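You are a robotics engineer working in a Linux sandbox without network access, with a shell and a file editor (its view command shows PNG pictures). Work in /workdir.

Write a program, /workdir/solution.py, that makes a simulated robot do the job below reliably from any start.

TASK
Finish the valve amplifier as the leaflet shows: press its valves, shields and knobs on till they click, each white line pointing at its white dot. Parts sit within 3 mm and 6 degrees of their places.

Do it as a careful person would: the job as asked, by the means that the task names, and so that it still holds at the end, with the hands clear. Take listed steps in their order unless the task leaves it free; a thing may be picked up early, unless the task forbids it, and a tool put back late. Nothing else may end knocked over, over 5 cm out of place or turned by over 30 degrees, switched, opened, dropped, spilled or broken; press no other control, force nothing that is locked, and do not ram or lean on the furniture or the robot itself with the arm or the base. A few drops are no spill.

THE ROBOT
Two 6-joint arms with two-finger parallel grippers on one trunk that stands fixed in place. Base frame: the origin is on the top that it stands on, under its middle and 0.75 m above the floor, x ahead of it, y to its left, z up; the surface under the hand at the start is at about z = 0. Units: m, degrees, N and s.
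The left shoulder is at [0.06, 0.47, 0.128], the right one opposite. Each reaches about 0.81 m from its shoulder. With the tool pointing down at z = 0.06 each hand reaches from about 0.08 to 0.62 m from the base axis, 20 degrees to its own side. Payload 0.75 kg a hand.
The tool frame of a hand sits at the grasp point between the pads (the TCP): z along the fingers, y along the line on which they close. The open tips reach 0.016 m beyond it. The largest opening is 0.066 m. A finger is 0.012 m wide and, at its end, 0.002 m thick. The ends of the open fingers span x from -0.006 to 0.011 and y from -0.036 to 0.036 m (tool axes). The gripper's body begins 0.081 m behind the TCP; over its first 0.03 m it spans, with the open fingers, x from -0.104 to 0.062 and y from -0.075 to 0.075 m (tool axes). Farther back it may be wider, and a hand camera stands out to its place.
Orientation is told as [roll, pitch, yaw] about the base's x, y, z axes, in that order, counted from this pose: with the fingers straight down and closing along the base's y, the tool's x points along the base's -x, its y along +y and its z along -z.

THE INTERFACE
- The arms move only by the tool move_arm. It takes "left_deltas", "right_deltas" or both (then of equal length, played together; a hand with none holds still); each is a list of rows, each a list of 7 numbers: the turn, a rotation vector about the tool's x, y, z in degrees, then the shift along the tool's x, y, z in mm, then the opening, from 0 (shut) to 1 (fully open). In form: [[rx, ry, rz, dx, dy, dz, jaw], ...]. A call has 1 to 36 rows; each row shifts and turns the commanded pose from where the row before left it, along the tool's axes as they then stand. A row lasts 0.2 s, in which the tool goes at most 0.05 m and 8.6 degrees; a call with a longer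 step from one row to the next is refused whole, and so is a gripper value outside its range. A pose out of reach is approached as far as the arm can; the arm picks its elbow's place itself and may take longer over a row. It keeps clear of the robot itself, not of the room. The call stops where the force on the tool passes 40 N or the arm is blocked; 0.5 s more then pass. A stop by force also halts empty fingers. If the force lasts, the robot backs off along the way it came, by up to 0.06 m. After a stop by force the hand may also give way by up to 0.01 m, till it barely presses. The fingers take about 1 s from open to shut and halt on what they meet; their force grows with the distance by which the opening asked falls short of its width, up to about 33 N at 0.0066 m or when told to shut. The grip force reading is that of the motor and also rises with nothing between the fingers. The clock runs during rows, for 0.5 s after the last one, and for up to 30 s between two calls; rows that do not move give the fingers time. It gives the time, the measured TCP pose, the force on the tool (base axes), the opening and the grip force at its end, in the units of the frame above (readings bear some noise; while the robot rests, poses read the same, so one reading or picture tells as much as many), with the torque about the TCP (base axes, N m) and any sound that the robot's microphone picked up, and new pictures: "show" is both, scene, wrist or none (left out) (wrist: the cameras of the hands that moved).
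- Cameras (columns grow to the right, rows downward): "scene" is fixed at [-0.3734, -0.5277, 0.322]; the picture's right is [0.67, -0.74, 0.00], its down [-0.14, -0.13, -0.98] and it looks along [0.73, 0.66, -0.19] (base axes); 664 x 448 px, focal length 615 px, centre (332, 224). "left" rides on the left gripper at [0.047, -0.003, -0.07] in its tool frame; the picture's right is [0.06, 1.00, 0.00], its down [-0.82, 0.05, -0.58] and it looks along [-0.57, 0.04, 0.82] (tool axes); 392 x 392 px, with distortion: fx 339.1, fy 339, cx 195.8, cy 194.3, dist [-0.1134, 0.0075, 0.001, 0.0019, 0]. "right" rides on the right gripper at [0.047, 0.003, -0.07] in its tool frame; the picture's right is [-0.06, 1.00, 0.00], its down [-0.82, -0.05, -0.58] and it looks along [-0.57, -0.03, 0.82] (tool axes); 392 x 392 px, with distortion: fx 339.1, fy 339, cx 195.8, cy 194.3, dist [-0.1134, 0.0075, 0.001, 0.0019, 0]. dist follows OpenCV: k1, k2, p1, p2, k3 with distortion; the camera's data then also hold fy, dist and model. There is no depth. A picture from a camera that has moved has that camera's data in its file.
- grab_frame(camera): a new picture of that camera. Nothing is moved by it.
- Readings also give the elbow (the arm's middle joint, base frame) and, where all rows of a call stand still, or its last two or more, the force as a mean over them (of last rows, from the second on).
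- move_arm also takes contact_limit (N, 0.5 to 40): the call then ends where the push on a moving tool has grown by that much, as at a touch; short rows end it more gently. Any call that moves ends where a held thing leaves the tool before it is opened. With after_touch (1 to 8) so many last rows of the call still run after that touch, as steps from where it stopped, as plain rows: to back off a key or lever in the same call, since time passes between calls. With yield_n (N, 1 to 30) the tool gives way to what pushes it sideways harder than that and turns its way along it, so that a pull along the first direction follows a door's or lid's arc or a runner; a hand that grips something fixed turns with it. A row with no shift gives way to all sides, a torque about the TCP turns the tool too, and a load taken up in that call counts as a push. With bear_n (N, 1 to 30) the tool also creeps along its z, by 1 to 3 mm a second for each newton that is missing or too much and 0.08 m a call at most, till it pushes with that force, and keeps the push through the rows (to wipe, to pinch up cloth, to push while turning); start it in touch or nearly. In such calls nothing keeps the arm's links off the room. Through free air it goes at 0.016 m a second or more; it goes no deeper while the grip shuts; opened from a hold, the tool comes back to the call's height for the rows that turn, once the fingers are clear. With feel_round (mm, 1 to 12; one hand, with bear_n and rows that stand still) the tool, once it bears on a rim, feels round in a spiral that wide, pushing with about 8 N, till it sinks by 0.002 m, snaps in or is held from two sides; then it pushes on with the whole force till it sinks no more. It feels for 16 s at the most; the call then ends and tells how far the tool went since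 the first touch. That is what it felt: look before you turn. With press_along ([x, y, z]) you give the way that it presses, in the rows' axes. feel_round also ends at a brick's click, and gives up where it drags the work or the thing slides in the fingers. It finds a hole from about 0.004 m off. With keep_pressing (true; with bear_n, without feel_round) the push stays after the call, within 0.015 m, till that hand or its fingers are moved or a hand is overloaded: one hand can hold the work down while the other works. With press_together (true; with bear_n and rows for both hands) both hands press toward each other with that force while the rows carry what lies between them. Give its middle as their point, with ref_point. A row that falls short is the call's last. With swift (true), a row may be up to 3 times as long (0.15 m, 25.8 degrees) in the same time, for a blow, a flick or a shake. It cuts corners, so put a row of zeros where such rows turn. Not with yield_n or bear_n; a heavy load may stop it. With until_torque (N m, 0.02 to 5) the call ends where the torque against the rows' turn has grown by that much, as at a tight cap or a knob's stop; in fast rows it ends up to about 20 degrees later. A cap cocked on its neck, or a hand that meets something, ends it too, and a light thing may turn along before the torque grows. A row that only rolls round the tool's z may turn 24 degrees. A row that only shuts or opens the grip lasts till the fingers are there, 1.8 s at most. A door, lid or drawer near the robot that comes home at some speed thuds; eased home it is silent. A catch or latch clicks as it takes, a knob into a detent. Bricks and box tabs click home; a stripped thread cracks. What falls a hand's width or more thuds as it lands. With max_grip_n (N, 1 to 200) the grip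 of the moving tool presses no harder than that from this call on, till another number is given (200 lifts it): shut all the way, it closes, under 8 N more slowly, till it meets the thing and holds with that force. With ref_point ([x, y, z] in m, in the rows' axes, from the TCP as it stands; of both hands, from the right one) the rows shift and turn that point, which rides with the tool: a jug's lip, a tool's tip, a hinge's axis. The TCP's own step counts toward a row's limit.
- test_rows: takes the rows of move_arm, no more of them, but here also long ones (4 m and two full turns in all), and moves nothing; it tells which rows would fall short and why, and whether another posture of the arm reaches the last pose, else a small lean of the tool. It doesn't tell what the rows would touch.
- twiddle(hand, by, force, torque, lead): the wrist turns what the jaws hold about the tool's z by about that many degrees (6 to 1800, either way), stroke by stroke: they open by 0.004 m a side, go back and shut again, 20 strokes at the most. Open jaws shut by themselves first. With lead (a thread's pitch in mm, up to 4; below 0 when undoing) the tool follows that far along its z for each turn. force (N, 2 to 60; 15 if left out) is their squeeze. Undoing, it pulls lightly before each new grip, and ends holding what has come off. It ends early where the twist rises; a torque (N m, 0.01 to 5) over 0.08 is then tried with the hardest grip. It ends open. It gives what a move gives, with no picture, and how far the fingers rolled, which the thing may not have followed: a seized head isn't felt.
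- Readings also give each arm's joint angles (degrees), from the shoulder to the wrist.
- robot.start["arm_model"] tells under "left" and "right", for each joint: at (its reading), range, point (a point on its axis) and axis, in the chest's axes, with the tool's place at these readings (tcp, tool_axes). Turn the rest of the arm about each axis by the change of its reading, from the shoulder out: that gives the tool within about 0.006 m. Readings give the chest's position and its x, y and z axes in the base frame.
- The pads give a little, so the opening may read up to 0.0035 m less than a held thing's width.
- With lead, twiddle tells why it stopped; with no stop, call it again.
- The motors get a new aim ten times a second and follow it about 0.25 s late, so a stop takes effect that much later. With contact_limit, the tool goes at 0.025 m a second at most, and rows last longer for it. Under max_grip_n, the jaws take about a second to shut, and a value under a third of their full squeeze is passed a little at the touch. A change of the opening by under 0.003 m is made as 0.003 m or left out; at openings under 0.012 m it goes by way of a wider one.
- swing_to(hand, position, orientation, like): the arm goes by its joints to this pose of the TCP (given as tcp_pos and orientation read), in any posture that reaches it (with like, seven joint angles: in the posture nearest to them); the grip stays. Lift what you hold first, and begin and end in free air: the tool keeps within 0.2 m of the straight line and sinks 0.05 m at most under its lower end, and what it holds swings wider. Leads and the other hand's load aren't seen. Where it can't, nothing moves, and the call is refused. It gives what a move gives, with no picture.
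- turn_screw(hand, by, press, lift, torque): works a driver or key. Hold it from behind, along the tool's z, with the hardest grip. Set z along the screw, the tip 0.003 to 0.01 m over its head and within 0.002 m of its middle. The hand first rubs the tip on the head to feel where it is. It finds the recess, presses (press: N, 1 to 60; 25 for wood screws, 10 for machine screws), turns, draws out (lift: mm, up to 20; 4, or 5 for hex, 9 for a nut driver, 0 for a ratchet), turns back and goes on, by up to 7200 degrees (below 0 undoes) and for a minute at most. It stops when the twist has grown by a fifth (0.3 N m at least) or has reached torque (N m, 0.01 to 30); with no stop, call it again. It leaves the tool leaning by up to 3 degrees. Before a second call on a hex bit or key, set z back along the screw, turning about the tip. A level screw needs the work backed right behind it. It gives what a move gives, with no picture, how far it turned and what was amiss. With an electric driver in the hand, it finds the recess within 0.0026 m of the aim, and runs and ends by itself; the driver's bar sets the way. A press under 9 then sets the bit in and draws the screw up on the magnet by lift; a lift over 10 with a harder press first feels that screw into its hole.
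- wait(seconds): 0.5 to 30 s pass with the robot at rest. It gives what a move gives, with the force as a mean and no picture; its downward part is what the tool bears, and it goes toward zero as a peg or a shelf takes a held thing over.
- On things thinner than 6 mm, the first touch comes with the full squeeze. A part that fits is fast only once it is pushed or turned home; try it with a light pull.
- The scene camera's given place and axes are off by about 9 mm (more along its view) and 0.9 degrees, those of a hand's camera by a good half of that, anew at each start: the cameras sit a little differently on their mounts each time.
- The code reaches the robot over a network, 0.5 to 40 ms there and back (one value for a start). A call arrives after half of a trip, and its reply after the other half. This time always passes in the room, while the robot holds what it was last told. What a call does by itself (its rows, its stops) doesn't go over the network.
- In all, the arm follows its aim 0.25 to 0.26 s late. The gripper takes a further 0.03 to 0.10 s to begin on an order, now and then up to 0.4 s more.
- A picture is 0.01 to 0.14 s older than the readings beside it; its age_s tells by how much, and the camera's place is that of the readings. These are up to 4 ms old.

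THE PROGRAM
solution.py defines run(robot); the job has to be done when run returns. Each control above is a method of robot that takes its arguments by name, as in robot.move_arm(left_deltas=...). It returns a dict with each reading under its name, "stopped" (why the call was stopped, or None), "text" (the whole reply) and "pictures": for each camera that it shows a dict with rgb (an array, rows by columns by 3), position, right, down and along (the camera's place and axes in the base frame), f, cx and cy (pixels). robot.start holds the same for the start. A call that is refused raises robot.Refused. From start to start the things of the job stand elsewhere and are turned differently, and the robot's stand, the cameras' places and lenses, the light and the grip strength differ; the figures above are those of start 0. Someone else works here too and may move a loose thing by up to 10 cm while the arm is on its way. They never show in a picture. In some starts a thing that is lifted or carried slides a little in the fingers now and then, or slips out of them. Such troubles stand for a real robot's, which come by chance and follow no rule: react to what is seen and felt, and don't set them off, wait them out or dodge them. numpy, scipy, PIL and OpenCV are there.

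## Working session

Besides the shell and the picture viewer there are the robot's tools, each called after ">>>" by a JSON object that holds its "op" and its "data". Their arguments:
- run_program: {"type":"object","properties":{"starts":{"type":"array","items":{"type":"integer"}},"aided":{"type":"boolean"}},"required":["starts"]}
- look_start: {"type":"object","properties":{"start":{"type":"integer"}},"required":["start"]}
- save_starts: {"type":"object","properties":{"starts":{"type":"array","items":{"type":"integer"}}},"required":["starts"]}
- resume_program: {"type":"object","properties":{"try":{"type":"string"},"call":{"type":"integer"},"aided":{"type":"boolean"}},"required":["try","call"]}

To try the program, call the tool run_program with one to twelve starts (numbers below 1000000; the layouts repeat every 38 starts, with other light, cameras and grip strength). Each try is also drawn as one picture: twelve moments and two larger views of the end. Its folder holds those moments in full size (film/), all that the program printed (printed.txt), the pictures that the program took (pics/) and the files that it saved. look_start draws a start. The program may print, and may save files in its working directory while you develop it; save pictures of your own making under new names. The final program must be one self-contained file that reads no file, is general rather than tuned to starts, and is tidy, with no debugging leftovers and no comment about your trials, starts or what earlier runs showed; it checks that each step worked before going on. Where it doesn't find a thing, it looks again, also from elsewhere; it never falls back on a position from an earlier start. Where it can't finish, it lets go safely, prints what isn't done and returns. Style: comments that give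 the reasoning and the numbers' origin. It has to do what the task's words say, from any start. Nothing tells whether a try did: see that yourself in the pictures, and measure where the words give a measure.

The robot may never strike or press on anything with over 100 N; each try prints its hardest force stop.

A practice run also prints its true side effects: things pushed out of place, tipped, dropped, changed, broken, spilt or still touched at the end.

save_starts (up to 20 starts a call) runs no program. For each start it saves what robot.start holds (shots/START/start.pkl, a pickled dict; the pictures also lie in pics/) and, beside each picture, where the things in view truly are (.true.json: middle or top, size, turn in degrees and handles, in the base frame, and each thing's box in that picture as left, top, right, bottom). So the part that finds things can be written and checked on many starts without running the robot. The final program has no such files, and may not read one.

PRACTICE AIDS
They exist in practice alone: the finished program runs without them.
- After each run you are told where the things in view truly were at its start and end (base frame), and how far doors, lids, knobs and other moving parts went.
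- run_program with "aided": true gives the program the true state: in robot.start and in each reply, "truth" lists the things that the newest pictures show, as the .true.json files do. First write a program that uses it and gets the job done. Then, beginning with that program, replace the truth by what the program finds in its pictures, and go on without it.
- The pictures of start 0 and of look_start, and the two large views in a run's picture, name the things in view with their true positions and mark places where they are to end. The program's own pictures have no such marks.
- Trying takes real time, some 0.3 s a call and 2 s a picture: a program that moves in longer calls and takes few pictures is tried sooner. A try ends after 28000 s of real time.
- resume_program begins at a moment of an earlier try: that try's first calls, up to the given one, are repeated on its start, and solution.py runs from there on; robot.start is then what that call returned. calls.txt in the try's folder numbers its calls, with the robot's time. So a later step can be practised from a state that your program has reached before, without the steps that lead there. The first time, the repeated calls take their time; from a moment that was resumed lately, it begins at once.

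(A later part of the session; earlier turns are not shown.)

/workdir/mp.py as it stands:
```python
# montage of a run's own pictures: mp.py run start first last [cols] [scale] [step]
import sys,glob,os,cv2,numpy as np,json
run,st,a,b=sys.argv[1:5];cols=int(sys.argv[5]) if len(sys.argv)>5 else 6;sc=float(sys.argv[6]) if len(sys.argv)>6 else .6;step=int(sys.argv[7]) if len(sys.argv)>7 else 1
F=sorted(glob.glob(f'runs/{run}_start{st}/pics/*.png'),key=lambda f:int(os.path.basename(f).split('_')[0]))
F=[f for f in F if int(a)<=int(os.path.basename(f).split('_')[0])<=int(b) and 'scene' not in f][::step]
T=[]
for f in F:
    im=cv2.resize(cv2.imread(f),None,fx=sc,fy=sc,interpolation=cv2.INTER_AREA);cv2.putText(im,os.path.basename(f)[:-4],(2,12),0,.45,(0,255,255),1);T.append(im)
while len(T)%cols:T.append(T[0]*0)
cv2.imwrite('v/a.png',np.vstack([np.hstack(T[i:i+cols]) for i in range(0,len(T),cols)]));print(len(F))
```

View /workdir/v/a.png

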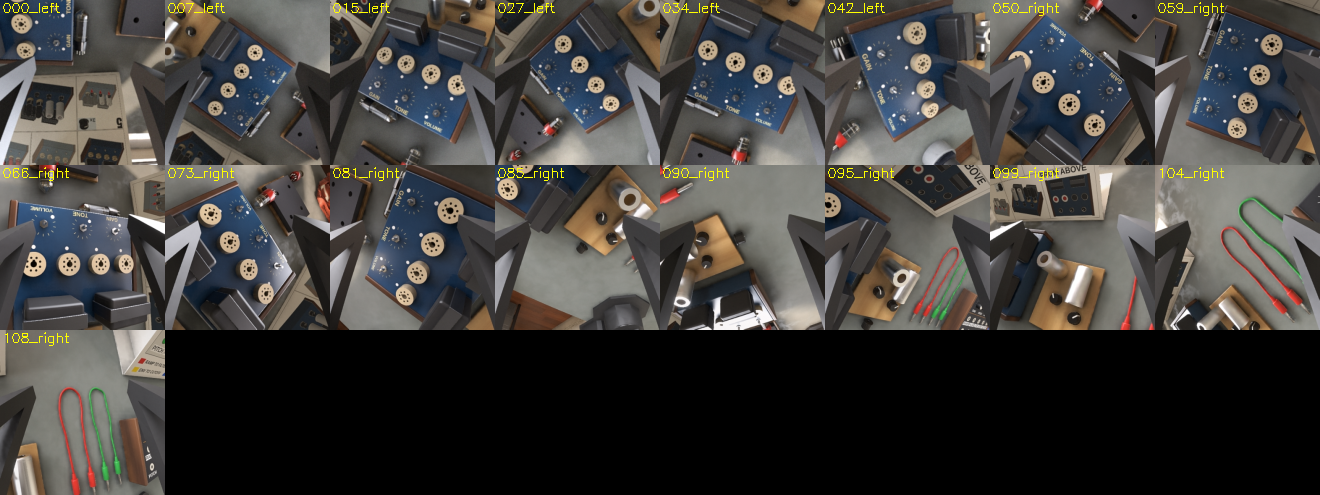

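```bash
cd /workdir && cat src/f_job.py
```

```text
# --------------------------------------------------------------------------- the job

# The leaflet's steps. Of the two shields the inner one goes first, while it has room on one side.
STEPS = [(SHORT, 0), (SHORT, 1), (TALL, 2), (TALL, 3), (SHIELD, 1), (SHIELD, 0), (KNOB, 0), (KNOB, 1), (KNOB, 2)]
MOVES_FOR_A_STEP = 10
# A spigot or a shaft finds its hole from 1.5 mm off, so tries 2 mm apart leave no gap.
# The hand itself scatters by 1 mm, so the middle is worth a second try.
SEARCH = [0 * EX] * 2 + [heading(k * 60 * DEG) * 2 * MM for k in (0, 2, 4, 1, 3, 5)] + [
    heading(k * 30 * DEG) * 3.8 * MM for k in range(12)]
# How far behind its goal the tool may come to rest without having met anything.
SLACK = 3 * MM
# The joints' friction shows as up to 15 N; more than that is a touch. While the arm keeps moving the same
# way, that reading changes by less than 4 N from step to step.
FIRM_TOUCH, LIGHT_TOUCH = 17, 4
# Push fits go home under 30 N at most; at 40 N the robot stops by itself.
PRESS_FORCES = (14, 18, 22, 26, 30, 33)
# The quality of a fit is about 0.25 where a part is, and under 0.05 where there is none.
LIKELY, CERTAIN = 0.07, 0.13
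# A white line has a contrast of 0.5 to 1.2; a highlight, or a line in glare, has under 0.4.
LEGIBLE = 0.42


class Job:
    def __init__(self, robot):
        self.driver = Driver(robot)
        self.arms = list(self.driver.arms.values())
        self.scene = Scene(self.arms)
        self.rng = np.random.default_rng(0)
        self.overview, self.last_seen = [], {}
        self.worked_at, self.mended, self.excused = np.zeros(3), [], 0
        # The arm at work, the part in its hand, that part's pose in the tool frame and a picture of it there.
        self.arm, self.part, self.held, self.sight = self.arms[0], None, None, None

    # ------------------------------------------------------------------ moving

    def obstacles(self, arm):
        other, = (other for other in self.arms if other is not arm)
        return self.scene.solids(self.part) + arm_solids(other, self.driver.joints(other))

    def balls(self, arm):
        if self.part is None:
            return hand_balls(arm.opening)
        skin = self.held @ self.part.kind.skin[::3]
        return hand_balls(self.driver.width(arm), np.c_[skin, np.zeros(len(skin))])

    def go(self, arm, q):
        """Moves through free air; False if it didn't get there. From a stop it goes back the way it came."""
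        if not arm.in_step:
            self.driver.take_command(arm)
        route = find_route(self.obstacles(arm), arm, self.driver.joints(arm), q, self.balls(arm), self.rng)
        for via in route or []:
            start = self.driver.joints(arm)
            try:
                self.driver.follow(arm, [via])
            except Stopped:
                self.check_hold()
                self.driver.follow(arm, [start])
                return False
        return bool(route)

    def use(self, arm):
        """The arms take turns, so the other one gets out of the way."""
        if arm is not self.arm:
            self.go(self.arm, PARKED)
            self.arm = arm

    def use_nearer(self, point):
        self.use(min(self.arms, key=lambda arm: np.linalg.norm(arm.shoulder - point) - 0.05 * (arm is self.arm)))

    def slide(self, tool):
        """Moves in a straight line."""
        start = self.driver.tool(self.arm)
        count = int(start.gap(tool)[0] / (12 * MM)) + 1
        self.driver.follow(self.arm, [self.arm.solve(start.toward(tool, (k + 1) / count)) for k in range(count)])

    def sink(self, tool, steering, touch=FIRM_TOUCH):
        """Moves down to a pose, and gives how far the tool stays behind. Where friction holds it back it comes
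        on when more is asked; where it doesn't, it has met something. Friction also makes a sinking arm stray
        sideways. The shift `steering` makes up for both, and is improved in place while the way is free."""
        out, lead, behind = way_out(tool), 0, np.inf
        while True:
            self.slide(tool.shifted(steering - out * lead))
            before, behind = behind, (self.driver.tool(self.arm).p - tool.p) @ out
            if behind < SLACK:
                break
            if before - behind < 1.2 * MM or self.driver.force(self.arm) @ out > touch:
                return behind
            lead += 3 * MM
        tip = self.held @ (-UP * self.part.kind.length / 2) if self.part else np.zeros(3)
        steering -= 0.7 * (self.driver.tool(self.arm) @ tip - tool @ tip) + out * lead
        steering.clip(np.array([-4, -4, -6]) * MM, np.array([4, 4, 1]) * MM, out=steering)
        return behind

    def descend(self, tool, last):
        """Comes down to a height above a tool pose, in steps so short that a touch on the way stays light."""
        arm, out, steering = self.arm, way_out(tool), np.zeros(3)
        height = (self.driver.tool(arm).p - tool.p) @ out
        self.driver.settle(arm, tool.shifted(out * height), 1 * MM, 2)
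        while height > last:
            height = max(height - (7 if height > 20 * MM else 4.5) * MM, last)
            if self.sink(tool.shifted(out * height), steering) > SLACK:
                arm.barred.append(arm.solve(tool))
                raise Setback("the hand met something on its way down")

    def clear_of(self, tool, least, balls):
        """The lowest pose on the way out of a tool pose in which the hand is in free air."""
        solids, best = self.obstacles(self.arm), (-np.inf, tool)
        for rise in least + np.arange(0, 90, 10) * MM:
            pose = tool.shifted(way_out(tool) * rise)
            q = self.arm.reach(pose)
            if q is None:
                break
            best = max(best, (min(*arm_rooms(solids, self.arm, q, balls), 14 * MM), pose), key=lambda option: option[0])
        return best[1]

    def approach(self, tool, least):
        above = self.clear_of(tool, least, self.balls(self.arm))
        if above is tool or not self.go(self.arm, self.arm.solve(above)):
            raise Setback("there is no way there")
        # Over many rows, the robot's command drifts some millimetres from the one that is tracked.
        self.driver.take_command(self.arm)

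    def reach_for(self, arm, tool, opening):
        self.use(arm)
        self.driver.set_opening(arm, opening)
        self.approach(tool, 30 * MM)

    def withdraw(self, least=20 * MM):
        """An empty hand rises till its fingers could also shut."""
        balls = np.vstack([self.balls(self.arm)] + [hand_balls(0)] * (self.part is None))
        self.slide(self.clear_of(self.driver.tool(self.arm), least, balls))

    # ------------------------------------------------------------------ looking

    def evidences(self, views):
        return [Evidence(view, self.scene.boxes()) for view in views]

    def others(self, part):
        return [other for other in self.scene.parts if other is not part]

    def view_of(self, target, distances, slants, merit):
        """Takes a picture from the best viewpoint that the arm can get to, if there is any."""
        arm, start = self.arm, self.driver.joints(self.arm)
        options = viewpoints(self.obstacles(arm), arm, start, target, distances, slants, merit, self.rng)
        for _, q in zip(range(6), options):
            if self.go(arm, q):
                if arm.opening < FULL_OPENING:
                    self.driver.set_opening(arm, FULL_OPENING)
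                return self.driver.look(arm)
        return None

    def views_of(self, target, count, distances=(0.28, 0.34)):
        """Pictures from above and from sides as different as may be."""
        views = []

        def novelty(directions, _):
            changes = [np.linalg.norm(directions - unit(view.camera.p - target), axis=1) for view in views]
            return np.min(changes, 0) if views else 4 * directions[:, 2]

        for _ in range(count):
            views += filter(None, [self.view_of(target, distances, (0, 35), novelty)])
        return views

    def find_amp(self):
        """Looks down on one place within reach after another, from the middle outward, and twice if need be."""
        for x, y in [(0.3, 0.05), (0.3, 0.2), (0.3, -0.1), (0.38, 0.1), (0.22, 0), (0.3, -0.25), (0.3, 0.35)] * 2:
            self.use_nearer([x, y, 0])
            for view in self.views_of(np.array([x, y, DECK]), 1):
                amp = search_amp(view)
                if amp:
                    return flat_pose(*amp.p[:2], yaw_of(amp))
        raise Missing("the amplifier is not to be seen")

    def calibrate_arms(self):
        """Each arm looks at the amplifier from postures as different as may be."""
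        amp, sightings = self.find_amp(), []
        for arm in sorted(self.arms, key=lambda arm: arm is not self.arm):
            self.use(arm)
            tried = []

            def novelty(directions, postures):
                changes = [np.linalg.norm((postures - q) * [2, 2, 1.5, 1, 1.3, 0.6], axis=1) for q in tried]
                return np.min(changes, 0) if tried else directions[:, 2]

            for _ in range(16):
                view = self.view_of(amp @ AMID_MARKS, (0.17, 0.3), (0, 38), novelty)
                if not view:
                    continue
                tried.append(view.q)
                seen, marks, _ = track_amp(view, amp, 20 * MM)
                if len(marks) < 12:
                    seen, marks, _ = track_amp(view, search_amp(view) or amp, 3 * MM)
                if len(marks) >= 12:
                    sightings.append((view, view.camera.inv() @ seen))
                    amp, misses = calibrate(self.arms, amp, sightings)
                    if sum(view.arm is arm and miss < 1.5 * MM for (view, _), miss in zip(sightings, misses)) >= 9:
                        break
        self.scene.amp = amp

    def sight_amp(self, near, count):
        """The amplifier's pose as the mean of some views; None if they don't show it near the given pose."""
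        tracked = [track_amp(view, near, 3 * MM) for view in self.views_of(near @ AMID_MARKS, count, (0.22, 0.3))]
        steps = [np.r_[UP * wrapped(yaw_of(amp) - yaw_of(near)), (amp @ (UP * DECK) - near.p)[:2], 0]
                 for amp, marks, _ in tracked if len(marks) >= 10]
        return near.nudged(np.mean(steps, 0)) if steps else None

    def follow_amp(self):
        """The amplifier is light and may have been shifted, along with what is fitted on it."""
        old = self.scene.amp
        amp = self.sight_amp(old, 1)
        self.note("amp", amp and amp.gap(old))
        if amp and np.dot(amp.gap(old), (1, 0.08)) < 2 * MM:
            return
        if not amp:
            evidences = [Evidence(view, []) for view in self.views_of(old @ AMID_MARKS, 4)]
            amp = find_flat(AMPLIFIER, evidences, old.p[:2] - 0.11, old.p[:2] + 0.11,
                            yaw_of(old) + np.array([-0.7, 0.7]), self.rng)
        amp = amp and self.sight_amp(amp, 4)
        if not amp:
            raise Setback("the amplifier is not to be seen")
        self.scene.amp = amp
        for part in self.scene.fitted():
            part.pose = goal_place(amp, *part.fitted).pose

    def follow_board(self):
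        """Each valve that goes into the foam or out of it drags the board by a few millimetres."""
        old = self.scene.valve_board
        self.use_nearer(old.p)
        views = self.views_of(old @ (UP * FOAM_TOP), 4, (0.22, 0.27))
        self.scene.valve_board = None
        board = find_flat(VALVE_BOARD, self.evidences(views), old.p[:2] - 30 * MM, old.p[:2] + 30 * MM,
                          yaw_of(old) + np.array([-0.3, 0.3]), self.rng)
        self.scene.valve_board = board or old
        if not board:
            raise Missing("the valves' board is not where it was")

    def survey(self):
        """Finds the boards, the leaflet and the parts that are still loose. The valves belong on the left,
        the other parts on the right."""
        scene, rng, y, views = self.scene, self.rng, self.scene.amp.p[1], {}
        for arm in sorted(self.arms, key=lambda arm: arm is not self.arm):
            self.use(arm)
            views[arm.side] = [view for x, out in ((0.2, 0.17), (0.4, 0.17), (0.42, 0.35), (0.2, 0.35))
                               for view in self.views_of(np.array([x, y + np.sign(arm.shoulder[1]) * out, 20 * MM]), 4)]
        left, right = views["left"], views["right"]
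        self.overview = left + right
        scene.leaflet = scene.leaflet or find_flat(LEAFLET, self.evidences(left[4:8] + right[4:8]),
                                                   (0.48, y - 0.22), (0.68, y + 0.22), (-2, -1.15), rng)
        scene.valve_board = scene.knob_board = None
        scene.valve_board = self.find_board(VALVE_BOARD, left[:8], y + 0.25)
        scene.knob_board = self.find_board(KNOB_BOARD, right[:8], y - 0.25)
        scene.parts = scene.fitted()
        scene.fence()
        self.gather(VALVES, left, (0.08, y + 0.05, 0), (0.54, y + 0.45, 8 * MM))
        self.gather((SHIELD, KNOB), right, (0.08, y - 0.42, 0), (0.54, y - 0.05, 8 * MM))
        for kind in scene.missing():
            self.search(kind, self.last_seen.get(kind, [0.3, y + (0.18 if kind in VALVES else -0.18), 0]))
        scene.heaps, scene.surveyed = find_heaps(self.evidences(self.overview), scene), True

    def find_board(self, shape, views, y):
        """Where the given views don't show a board, more are taken of the place beside the amplifier."""
        middle, spread = np.array([0.3, y, 0]), (0.18, 0.15)
        for _ in range(3):
            board = find_flat(shape, self.evidences(views), middle[:2] - spread, middle[:2] + spread,
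                              (0, np.pi), self.rng)
            if board:
                break
            self.use_nearer(middle)
            views = self.views_of(middle, 6)
        return board

    def gather(self, kinds, views, low, high, sure=CERTAIN):
        """Adds what the views show of missing parts; those that are not sure have to pass a closer look."""
        known = len(self.scene.parts)
        if set(kinds) & set(self.scene.missing()):
            find_parts(kinds, self.evidences(views), self.scene, low, high, self.rng)
        self.scene.fence()
        for part in self.scene.parts[known:]:
            if part.quality < sure:
                self.examine(part)

    def search(self, kind, near):
        """Looks closely at one patch of the table after another for a part that the survey didn't show.
        It may also have fallen on the foam or the amplifier."""
        patches = [np.array([x, self.scene.amp.p[1] + k * 0.15, 0]) for x in (0.17, 0.31, 0.45) for k in range(-3, 4)]
        for patch in sorted(patches, key=lambda patch: np.linalg.norm(patch - near)):
            if kind in self.scene.missing():
                self.use_nearer(patch)
                views = self.views_of(patch + UP * 30 * MM, 6, (0.22, 0.28))
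                self.gather([kind], views, patch - [0.11, 0.11, 0], patch + [0.11, 0.11, DECK], np.inf)
< truncated lines 293-395 >
... self.held.inv()
        costs, clearance = place.costs([self.arm], self.scene.solids(self.part), tools, spans)
        roll = np.argmin(costs[0] + place.onward)
        if clearance[roll] < least:
            raise Setback(f"a {self.part.kind.name} has slid so that it can't be brought to its place")
        return place.rolled()[roll]

    def straighten(self, goal, spans, least):
        """Turns a part that has entered its place till its white line points at the dot."""
        for _ in range(4):
            self.watch(True)
            at = self.driver.tool(self.arm) @ self.held
            miss = wrapped(yaw_of(goal.pose) - yaw_of(at))
            # The key leaves 12 degrees of play, so more is a misreading. Only a knob can be set right later.
            if abs(miss) > 15 * DEG and self.part.kind is KNOB:
                return
            if abs(miss) > 15 * DEG:
                raise Setback("a valve's line can't be read")
            self.aim(goal, spans, least)
            if abs(miss) < 1.2 * DEG:
                return
            self.slide(at.nudged(np.r_[UP * miss, 0, 0, 0]) @ self.held.inv())

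    def check_tipping(self, pose):
        """A part that is pressed on a rim may tip between the pads, and then pushes the hand aside."""
        before, foot = self.held, -UP * self.part.kind.length / 2
        if self.part.kind is not SHIELD:
            self.watch(False)
        stray = np.linalg.norm((self.driver.tool(self.arm) @ self.held @ foot - pose @ foot)[:2])
        if stray > 7 * MM or self.held.gap(before)[1] > 5 * DEG:
            raise Setback(f"a {self.part.kind.name} has tipped in the fingers")

    def lower(self, pose, entry):
        """Lowers the part into or onto something, to just short of its seat. Where it stays behind it has met
        a rim, and is tried anew a little to one side."""
        def tool(height, offset):
            return pose.shifted(UP * height + offset) @ self.held.inv()

        # A shield that is over its valve has little play, and would lever the valve out.
        driver, sleeve = self.driver, entry > 20 * MM
        height, snaps, steering = entry + 2 * MM, driver.snaps, np.zeros(3)
        for offset in np.array(SEARCH[1:8] * 2) * 0.6 if sleeve else SEARCH:
            # A run-up in free air teaches the steering.
            self.slide(tool(height + 12 * MM, offset))
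            for ahead in (8, 4, 0):
                self.sink(tool(height + ahead * MM, offset), steering)
            touch, free = FIRM_TOUCH if sleeve else driver.force(self.arm)[2] + LIGHT_TOUCH, True
            while free:
                aim = max(height - 7 * MM, 2 * MM)
                height = aim + self.sink(tool(aim, offset), steering.copy(), touch)
                self.note("low", aim, height, offset)
                self.check_hold()
                if height < 5.5 * MM or driver.snaps > snaps:
                    return
                free = aim > 4.5 * MM and height - aim < (SLACK if driver.force(self.arm)[2] < touch else SLACK / 2)
                touch = FIRM_TOUCH
            self.check_tipping(pose)
            # A rim stops a part 9 mm or more above its seat; below that it is in, and only sticks.
            if height < 7.5 * MM:
                return
            height = height + 2 * MM if sleeve else max(height, entry) + 2 * MM
        raise Setback(f"a {self.part.kind.name} doesn't go in")

    def lean(self, tool, force):
        """Commands the tool as far beyond a pose as it takes to push straight down there."""
        arm, q = self.arm, self.arm.solve(tool)
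        self.driver.play(arm, [q + arm.sag(q) + arm.trim + arm.wind_up(q, np.r_[-UP * force, 0, 0, 0])] * 4)

    def relax(self):
        self.lean(self.driver.tool(self.arm), 0)

    def press(self, tool):
        """Pushes down ever harder till there is a click, or till the fingers slide. The soft arm would wander
        off under the load, so it is steered back over the given pose."""
        snaps, aim, heights = self.driver.snaps, tool.p, []
        for force in PRESS_FORCES:
            here = self.driver.tool(self.arm).p
            heights.append(here[2])
            if self.driver.snaps > snaps or heights[:2][-1] - here[2] > 4 * MM:
                break
            aim = np.r_[(aim + 0.6 * (tool.p - here))[:2], here[2]]
            self.lean(Pose(tool.R, aim), force)
            self.note("press", force)
        # Let go under load, the arm would jump.
        self.relax()

    def push_home(self, part):
        """Presses a part in its place with the fingertips; on a shield they stand on either side of its hole.
        Gives how much higher than expected its top has turned out to be."""
        opening = (23 if part.kind is SHIELD else 4) * MM
        grips = np.array([(part.kind.length / 2, FINGER[-1, 0], pitch * DEG, roll, 0)
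                          for pitch in (0, -12, 12, -24, 24) for roll in ROLLS])
        arm, grip = best_grip(self.arms, self.scene.solids(part), part, grips, opening)
        tool = part.pose @ grip_poses(grip)
        self.reach_for(arm, tool, opening)
        self.driver.settle(arm, tool.shifted(UP * 9 * MM))
        self.slide(tool.shifted(UP * 2 * MM))
        self.press(tool)
        height = self.driver.tool(arm).p[2] - tool.p[2]
        self.withdraw()
        return height

    def put(self, place, spans, least):
        """Puts the held part down, or fits it. `least` is the room that the hand has to have there."""
        driver, arm = self.driver, self.arm
        snaps = driver.snaps
        # A shield is too smooth to be pressed while it is held; it gets a push from above later.
        pressed = place.final and self.part.kind is not SHIELD
        for _ in range(3):
            self.check_hold()
            pose = self.aim(place, spans, least)
            self.approach(pose @ self.held.inv(), place.entry + 14 * MM)
            if not self.watch(pressed):
                break
        pops = driver.pops
        if place.entry:
            self.lower(pose, place.entry)
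        else:
            self.descend(pose @ self.held.inv(), 9 * MM)
            driver.settle(arm, pose.shifted(UP * 5 * MM) @ self.held.inv())
            self.slide(pose.shifted(UP * -1.5 * MM) @ self.held.inv())
        self.relax()
        if driver.pops > pops:
            raise Setback("a fitted part has popped out")
        # A valve can't be turned once it has clicked, so its line is set first.
        if pressed and driver.snaps == snaps:
            self.straighten(place, spans, least)
        if pressed and driver.snaps == snaps:
            self.press(driver.tool(arm))
        self.release(pose, spans[1])

    def release(self, pose, opening):
        self.part.pose, self.part.lined, self.part = pose, False, None
        self.driver.set_opening(self.arm, opening)
        self.withdraw()

    def put_back(self):
        """After a setback, the part in the hand goes back to where it was taken from. Failing that, it is let
        down where it is. One that has clicked stays, since pulling on it would lift the amplifier."""
        part, spans = self.part, self.driver.width(self.arm) + np.array([1, 9]) * MM
        if part.fitted:
            self.relax()
            self.release(part.pose, spans[1])
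            return
        plugged = part.upright() and (part.kind in VALVES or part.pose.p[2] > DECK)
        try:
            self.withdraw(25 * MM)
            self.put(Place(part.pose, plugged * goal_place(self.scene.amp, part.kind, 0).entry), spans, -6 * MM)
        except Setback:
            self.check_hold()
        while self.part:
            tool = self.driver.tool(self.arm)
            lowest = (tool @ self.held @ part.kind.skin)[:, 2].min()
            if lowest < 0 or self.sink(tool.shifted(UP * -8 * MM), np.zeros(3)) > SLACK:
                self.relax()
                self.release(self.driver.tool(self.arm) @ self.held, spans[1])

    def set_knob(self, knob):
        """A knob has some 10 degrees of play on its shaft, so its line is checked from above and set right."""
        goal = goal_place(self.scene.amp, *knob.fitted)
        for _ in range(3):
            knob.pose = goal.pose
            miss = self.line_miss(knob)
            knob.lined = abs(miss) < 3.5 * DEG
            if knob.lined:
                return
            grips, holding = grip_grid(KNOB)
            holding = holding + unseen_cost(KNOB, grips, self.arm.mount())
            arm, grip = best_grip(self.arms, self.scene.solids(knob), knob, grips, grip_spans(KNOB, grips), holding)
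            knob.pose, spans = goal.pose @ Pose(turn(UP * miss)), grip_spans(KNOB, grip)
            self.reach_for(arm, knob.pose @ grip_poses(grip), spans[1])
            self.grasp(knob, grip)
            self.straighten(goal, spans, -2 * MM)
            self.relax()
            self.release(goal.pose, spans[1])
        print("Not certain: a knob's line may be off its dot.")
        knob.lined = True

    # ------------------------------------------------------------------ deciding

    def plan(self, part, goal):
        """Stops are weighed only if the way without them is poor."""
        scene, stops = self.scene, []
        for level in range(3):
            if level == 1 and part.kind not in VALVES:
                stops = level_places(scene, part, True, self.bare, self.rng)
            elif level == 1 and scene.valve_board:
                self.follow_board()
                stops = free_holes(scene, part)
            elif level == 2:
                stops += level_places(scene, part, False, self.bare, self.rng)
            plan = plan_move(self.arms, scene.solids(part), part, goal, stops, self.rng)
            if plan.cost < 5.5 + level * 4:
                break
        return plan

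    def choose(self, kind, goal):
        """The first move toward a goal, for the first part that proves easy to get at. One that lies on the
        amplifier has to be cleared from there in any case."""
        loose, plans = sorted(self.scene.loose(kind), key=lambda part: -part.pose.R[2, 2]), []
        if not loose:
            raise Missing(f"no {kind.name} is to be seen")
        for part in [part for part in loose if self.scene.on_amp(part)] or loose:
            self.last_seen[kind] = part.pose.p
            if not self.examine(part):
                raise Missing(f"a {kind.name} is not where it was")
            plans.append(self.plan(part, goal))
            self.note("plan", plans[-1])
            if plans[-1].room > 2 * MM:
                break
        return min(plans, key=lambda plan: plan.cost)

    def advance(self, step):
        """Makes one move toward a step: the one that fits its part, or one that puts it down handier."""
        driver, kind, goal = self.driver, step[0], goal_place(self.scene.amp, *step)
        plan = self.choose(kind, goal)
        if plan.room < -4 * MM:
            raise Setback(f"the hand can't get at a {kind.name}")
        part, final = plan.part, plan.place.final
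        self.take(plan.arm, part, plan.grip)
        snaps, self.worked_at = driver.snaps, plan.place.pose.p
        try:
            self.put(plan.place, grip_spans(kind, plan.grip, RELEASE_GAP), min(plan.room - 2 * MM, 1 * MM))
            if final and driver.snaps == snaps:
                height = self.push_home(part)
                if abs(height) > 3 * MM and driver.snaps == snaps:
                    part.pose = part.pose.shifted(UP * height)
                    raise Setback(f"a {kind.name} doesn't go home")
                part.fitted = step
        finally:
            if final and driver.snaps > snaps:
                part.fitted, part.pose = step, goal.pose

    def unheard(self):
        """How many of the parts that count as fitted have not been heard to click home and stay."""
        return len(self.scene.fitted()) - (self.driver.snaps - self.driver.pops) - self.excused

    def mend(self):
        """Presses the parts near the last place of work till all clicks are accounted for."""
        fitted = sorted(self.scene.fitted(), key=lambda part: np.linalg.norm(part.pose.p - self.worked_at))
        covered = [(SHORT, part.fitted[1]) for part in fitted if part.kind is SHIELD]
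        for part in [part for part in fitted if part.fitted not in covered][:5]:
            if self.unheard() > 0 and part not in self.mended:
                self.mended.append(part)
                self.push_home(part)
        if self.unheard() > 0:
            print("Not certain: a part is in its place, but was not heard to click.")
        self.excused, self.mended = self.excused + self.unheard(), []

    def take_stock(self):
        """Brings the scene up to date and makes sure of what has been fitted."""
        if self.scene.amp:
            self.follow_amp()
        else:
            self.calibrate_arms()
        if not self.scene.surveyed:
            self.survey()
        self.mend()
        for part in self.scene.fitted():
            if part.kind is KNOB and not part.lined:
                self.set_knob(part)

    def recover(self):
        """Empties the hand and brings it into free air."""
        self.check_hold()
        if self.part:
            self.put_back()
        else:
            self.withdraw()
        for part in self.scene.parts:
            part.lined = False

    def to_do(self):
        return [step for step in STEPS if step not in [part.fitted for part in self.scene.parts]]

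    def note(self, *things):  # DEV
        pass  # DEV

    def work(self):
        """Makes moves till all is fitted. After a setback it recovers, and surveys anew if something is missing."""
        moves, shaken = Counter(), False
        for arm in self.arms:
            self.go(arm, PARKED)
        while moves[len(self.to_do())] < MOVES_FOR_A_STEP:
            moves[len(self.to_do())] += 1
            try:
                if shaken:
                    self.recover()
                    shaken = False
                self.take_stock()
                if not self.to_do():
                    break
                self.advance(self.to_do()[0])
            except Exception as trouble:
                # Whatever has gone wrong, foreseen or not, the hand has to be made safe first.
                print(f"Setback: {trouble}.")
                self.note("SETBACK", trouble)
                shaken = True
                if isinstance(trouble, Missing):
                    self.scene.surveyed = False

    def finish(self):
        """Leaves the hands empty and clear, and tells what isn't done."""
        for _ in range(3):
            try:
                self.recover()
                if self.go(self.arm, PARKED):
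                    break
            except Exception as trouble:
                print(f"Setback: {trouble}.")
        for kind, index in self.to_do():
            print(f"Not done: the {kind.name} in place {index + 1}, counted from the GAIN side.")


def run(robot):
    job = Job(robot)
    job.work()
    job.finish()
```

```bash
cd /workdir && python3 mp.py 040 116 120 260 7 .5 1
```

```text
60
```

View /workdir/v/a.png

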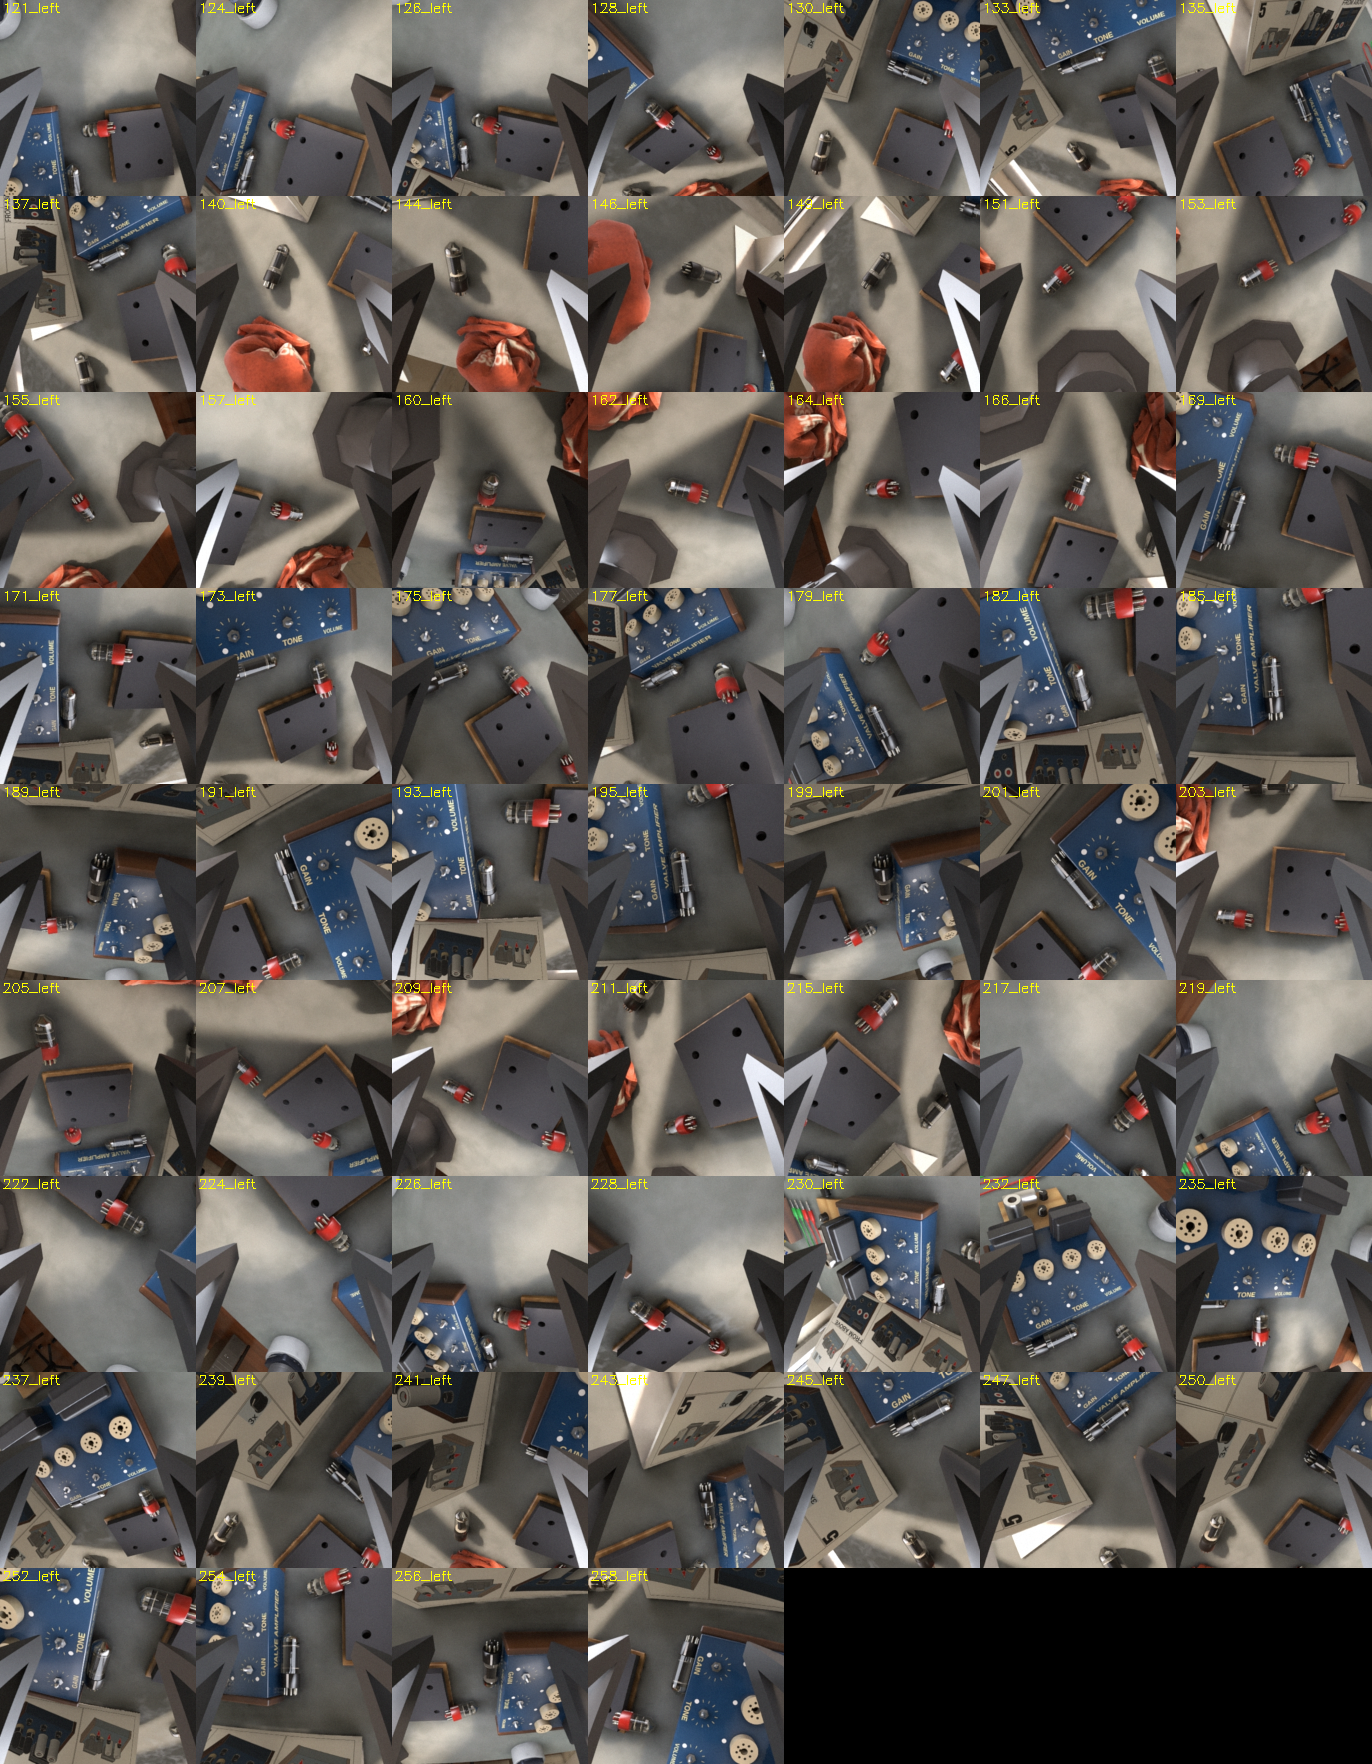

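```bash
cd /workdir && sed -n 290,398p src/f_job.py
```

```text
                self.use_nearer(patch)
                views = self.views_of(patch + UP * 30 * MM, 6, (0.22, 0.28))
                self.gather([kind], views, patch - [0.11, 0.11, 0], patch + [0.11, 0.11, DECK], np.inf)

    def bare(self, points):
        """Whether the table at these points has its usual colour in most views, so that nothing lies there."""
        shown = np.array([view.inside(view.project(points)) for view in self.overview])
        return np.all(2 * (shown & coloured(self.overview, points)).sum(0) < shown.sum(0))

    def examine(self, part):
        """Close views tell just how a part lies, which end is its top and where its white line is.
        If they don't show it, it is struck from the scene."""
        others = self.others(part)
        screens = self.scene.boxes() + self.scene.heaps + [other.solid() for other in others]
        axis, start = part.pose.R[:, 2], self.rng.uniform(0, 7)
        if part.upright():
            wishes = [heading(start + k * 90 * DEG) + UP for k in (0, 1, 2, 3, 0.5, 1.5, 2.5, 3.5)]
        else:
            ends, across = unit(axis - axis * UP), unit(np.cross(axis, UP))
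            wishes = [ends + UP * 0.6, across + UP * 2, -ends + UP * 0.6, -across + UP * 2] * 2
        self.use_nearer(part.pose.p)
        evidences, part.quality = [], 0
        distances = (0.15, 0.22) if self.scene.surveyed else (0.2, 0.28)
        for count, wish in enumerate(wishes, 1):
            def merit(directions, _):
                sight = room(screens, part.pose.p + np.arange(20, 140, 10)[:, None, None] * MM * directions, 8 * MM)
                return 3 * directions @ unit(wish) + 100 * np.minimum(sight.min(0) - 8 * MM, 0)

            evidences += self.evidences(filter(None, [self.view_of(part.pose.p, distances, (10, 62), merit)]))
            if count >= 4 and len(evidences) >= 2:
                if refit(part, evidences, others, self.rng) and part.quality > CERTAIN or part.quality < LIKELY / 2:
                    break
        # Views from above leave the height in some doubt, which doesn't count against a clear fit.
        if part.quality < LIKELY or not part.rests(self.scene, (9 if part.quality > 1.25 * CERTAIN else 4.5) * MM):
            self.scene.parts.remove(part)
        return part in self.scene.parts

    def line_miss(self, knob):
        """By how much a knob's line is turned from where it should be. Views in which glare hides it hardly count."""
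        others, found = self.others(knob), [(0, 0.3)]
        for evidence in self.evidences(self.views_of(knob.pose.p, 3, (0.15, 0.19))):
            found.append(line_turn(KNOB, aligned(KNOB, knob.pose, evidence, 1.5 * MM, others)[0], evidence, others))
        self.note("knob", found)
        angles, contrasts = np.transpose(found)
        return np.average(angles, weights=contrasts ** 6)

    # ------------------------------------------------------------------ handling

    def grasp(self, part, grip):
        """Lowers the open fingers round a part and shuts them."""
        driver, arm, tool = self.driver, self.arm, part.pose @ grip_poses(grip)
        self.descend(tool, 2 * MM)
        driver.settle(arm, tool, 0.8 * MM, 3)
        driver.set_opening(arm, 0)
        width, opening = grip_spans(part.kind, grip)
        # The pads give, so the opening reads up to 3.5 mm less than the part's width.
        if abs(driver.width(arm) + 1.5 * MM - width) > 4 * MM:
            driver.set_opening(arm, opening)
            raise Setback(f"the fingers missed a {part.kind.name}")
        # They also draw the part into their middle.
        held = driver.tool(arm).inv() @ part.pose
        self.part, self.held = part, Pose(axes_from(held.R[:, 2] * [1, 0, 1], held.R[:, 0]), held.p * [1, 0, 1])
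        self.sight = Evidence(driver.look(arm), [])

    def take(self, arm, part, grip):
        """Picks a part up, after a last look to see that it is still there."""
        kind, pose = part.kind, part.pose
        self.reach_for(arm, pose @ grip_poses(grip), grip_spans(kind, grip)[1])
        quality = aligned(kind, pose, *self.evidences([self.driver.look(arm)]), 1.5 * MM, self.others(part))[1]
        self.note("pre", quality)
        if quality < LIKELY:
            if not self.examine(part):
                raise Missing(f"a {kind.name} is not where it was")
            if part.pose.gap(pose)[0] > 2 * MM:
                raise Setback(f"a {kind.name} has been moved")
            part.pose = pose
            self.reach_for(arm, pose @ grip_poses(grip), grip_spans(kind, grip)[1])
        self.grasp(part, grip)
        self.withdraw(25 * MM)

    def check_hold(self):
        if self.part and self.driver.width(self.arm) < 2 * MM:
            kind, self.part = self.part.kind, None
            self.last_seen[kind] = self.driver.tool(self.arm).p
            raise Missing(f"a {kind.name} has slipped out")

    def watch(self, with_line):
        """Looks at the part in the hand and follows it if it has slid or, as its white line tells, rolled.
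        True if that comes to more than 1.5 mm or 3 degrees."""
        kind, before = self.part.kind, self.held
        evidence = Evidence(self.driver.look(self.arm), [])
        self.check_hold()
        slide = slide_between(kind, self.held, self.sight, evidence, self.rng)
        if slide:
            self.held, self.sight = slide @ self.held, evidence
            self.note("slid", before)
        if with_line:
            angle, contrast = line_turn(kind, evidence.view.tool @ self.held, evidence)
            self.note("line", evidence.view, angle, contrast)
            if contrast > LEGIBLE:
                self.held = self.held @ Pose(turn(UP * angle))
        return np.dot(self.held.gap(before), (1, 0.03)) > 1.5 * MM

    def aim(self, place, spans, least):
        """The held part's pose at a place, with the roll that suits the hand best."""
        tools = place.rolled() @ self.held.inv()
        costs, clearance = place.costs([self.arm], self.scene.solids(self.part), tools, spans)
        roll = np.argmin(costs[0] + place.onward)
        if clearance[roll] < least:
```

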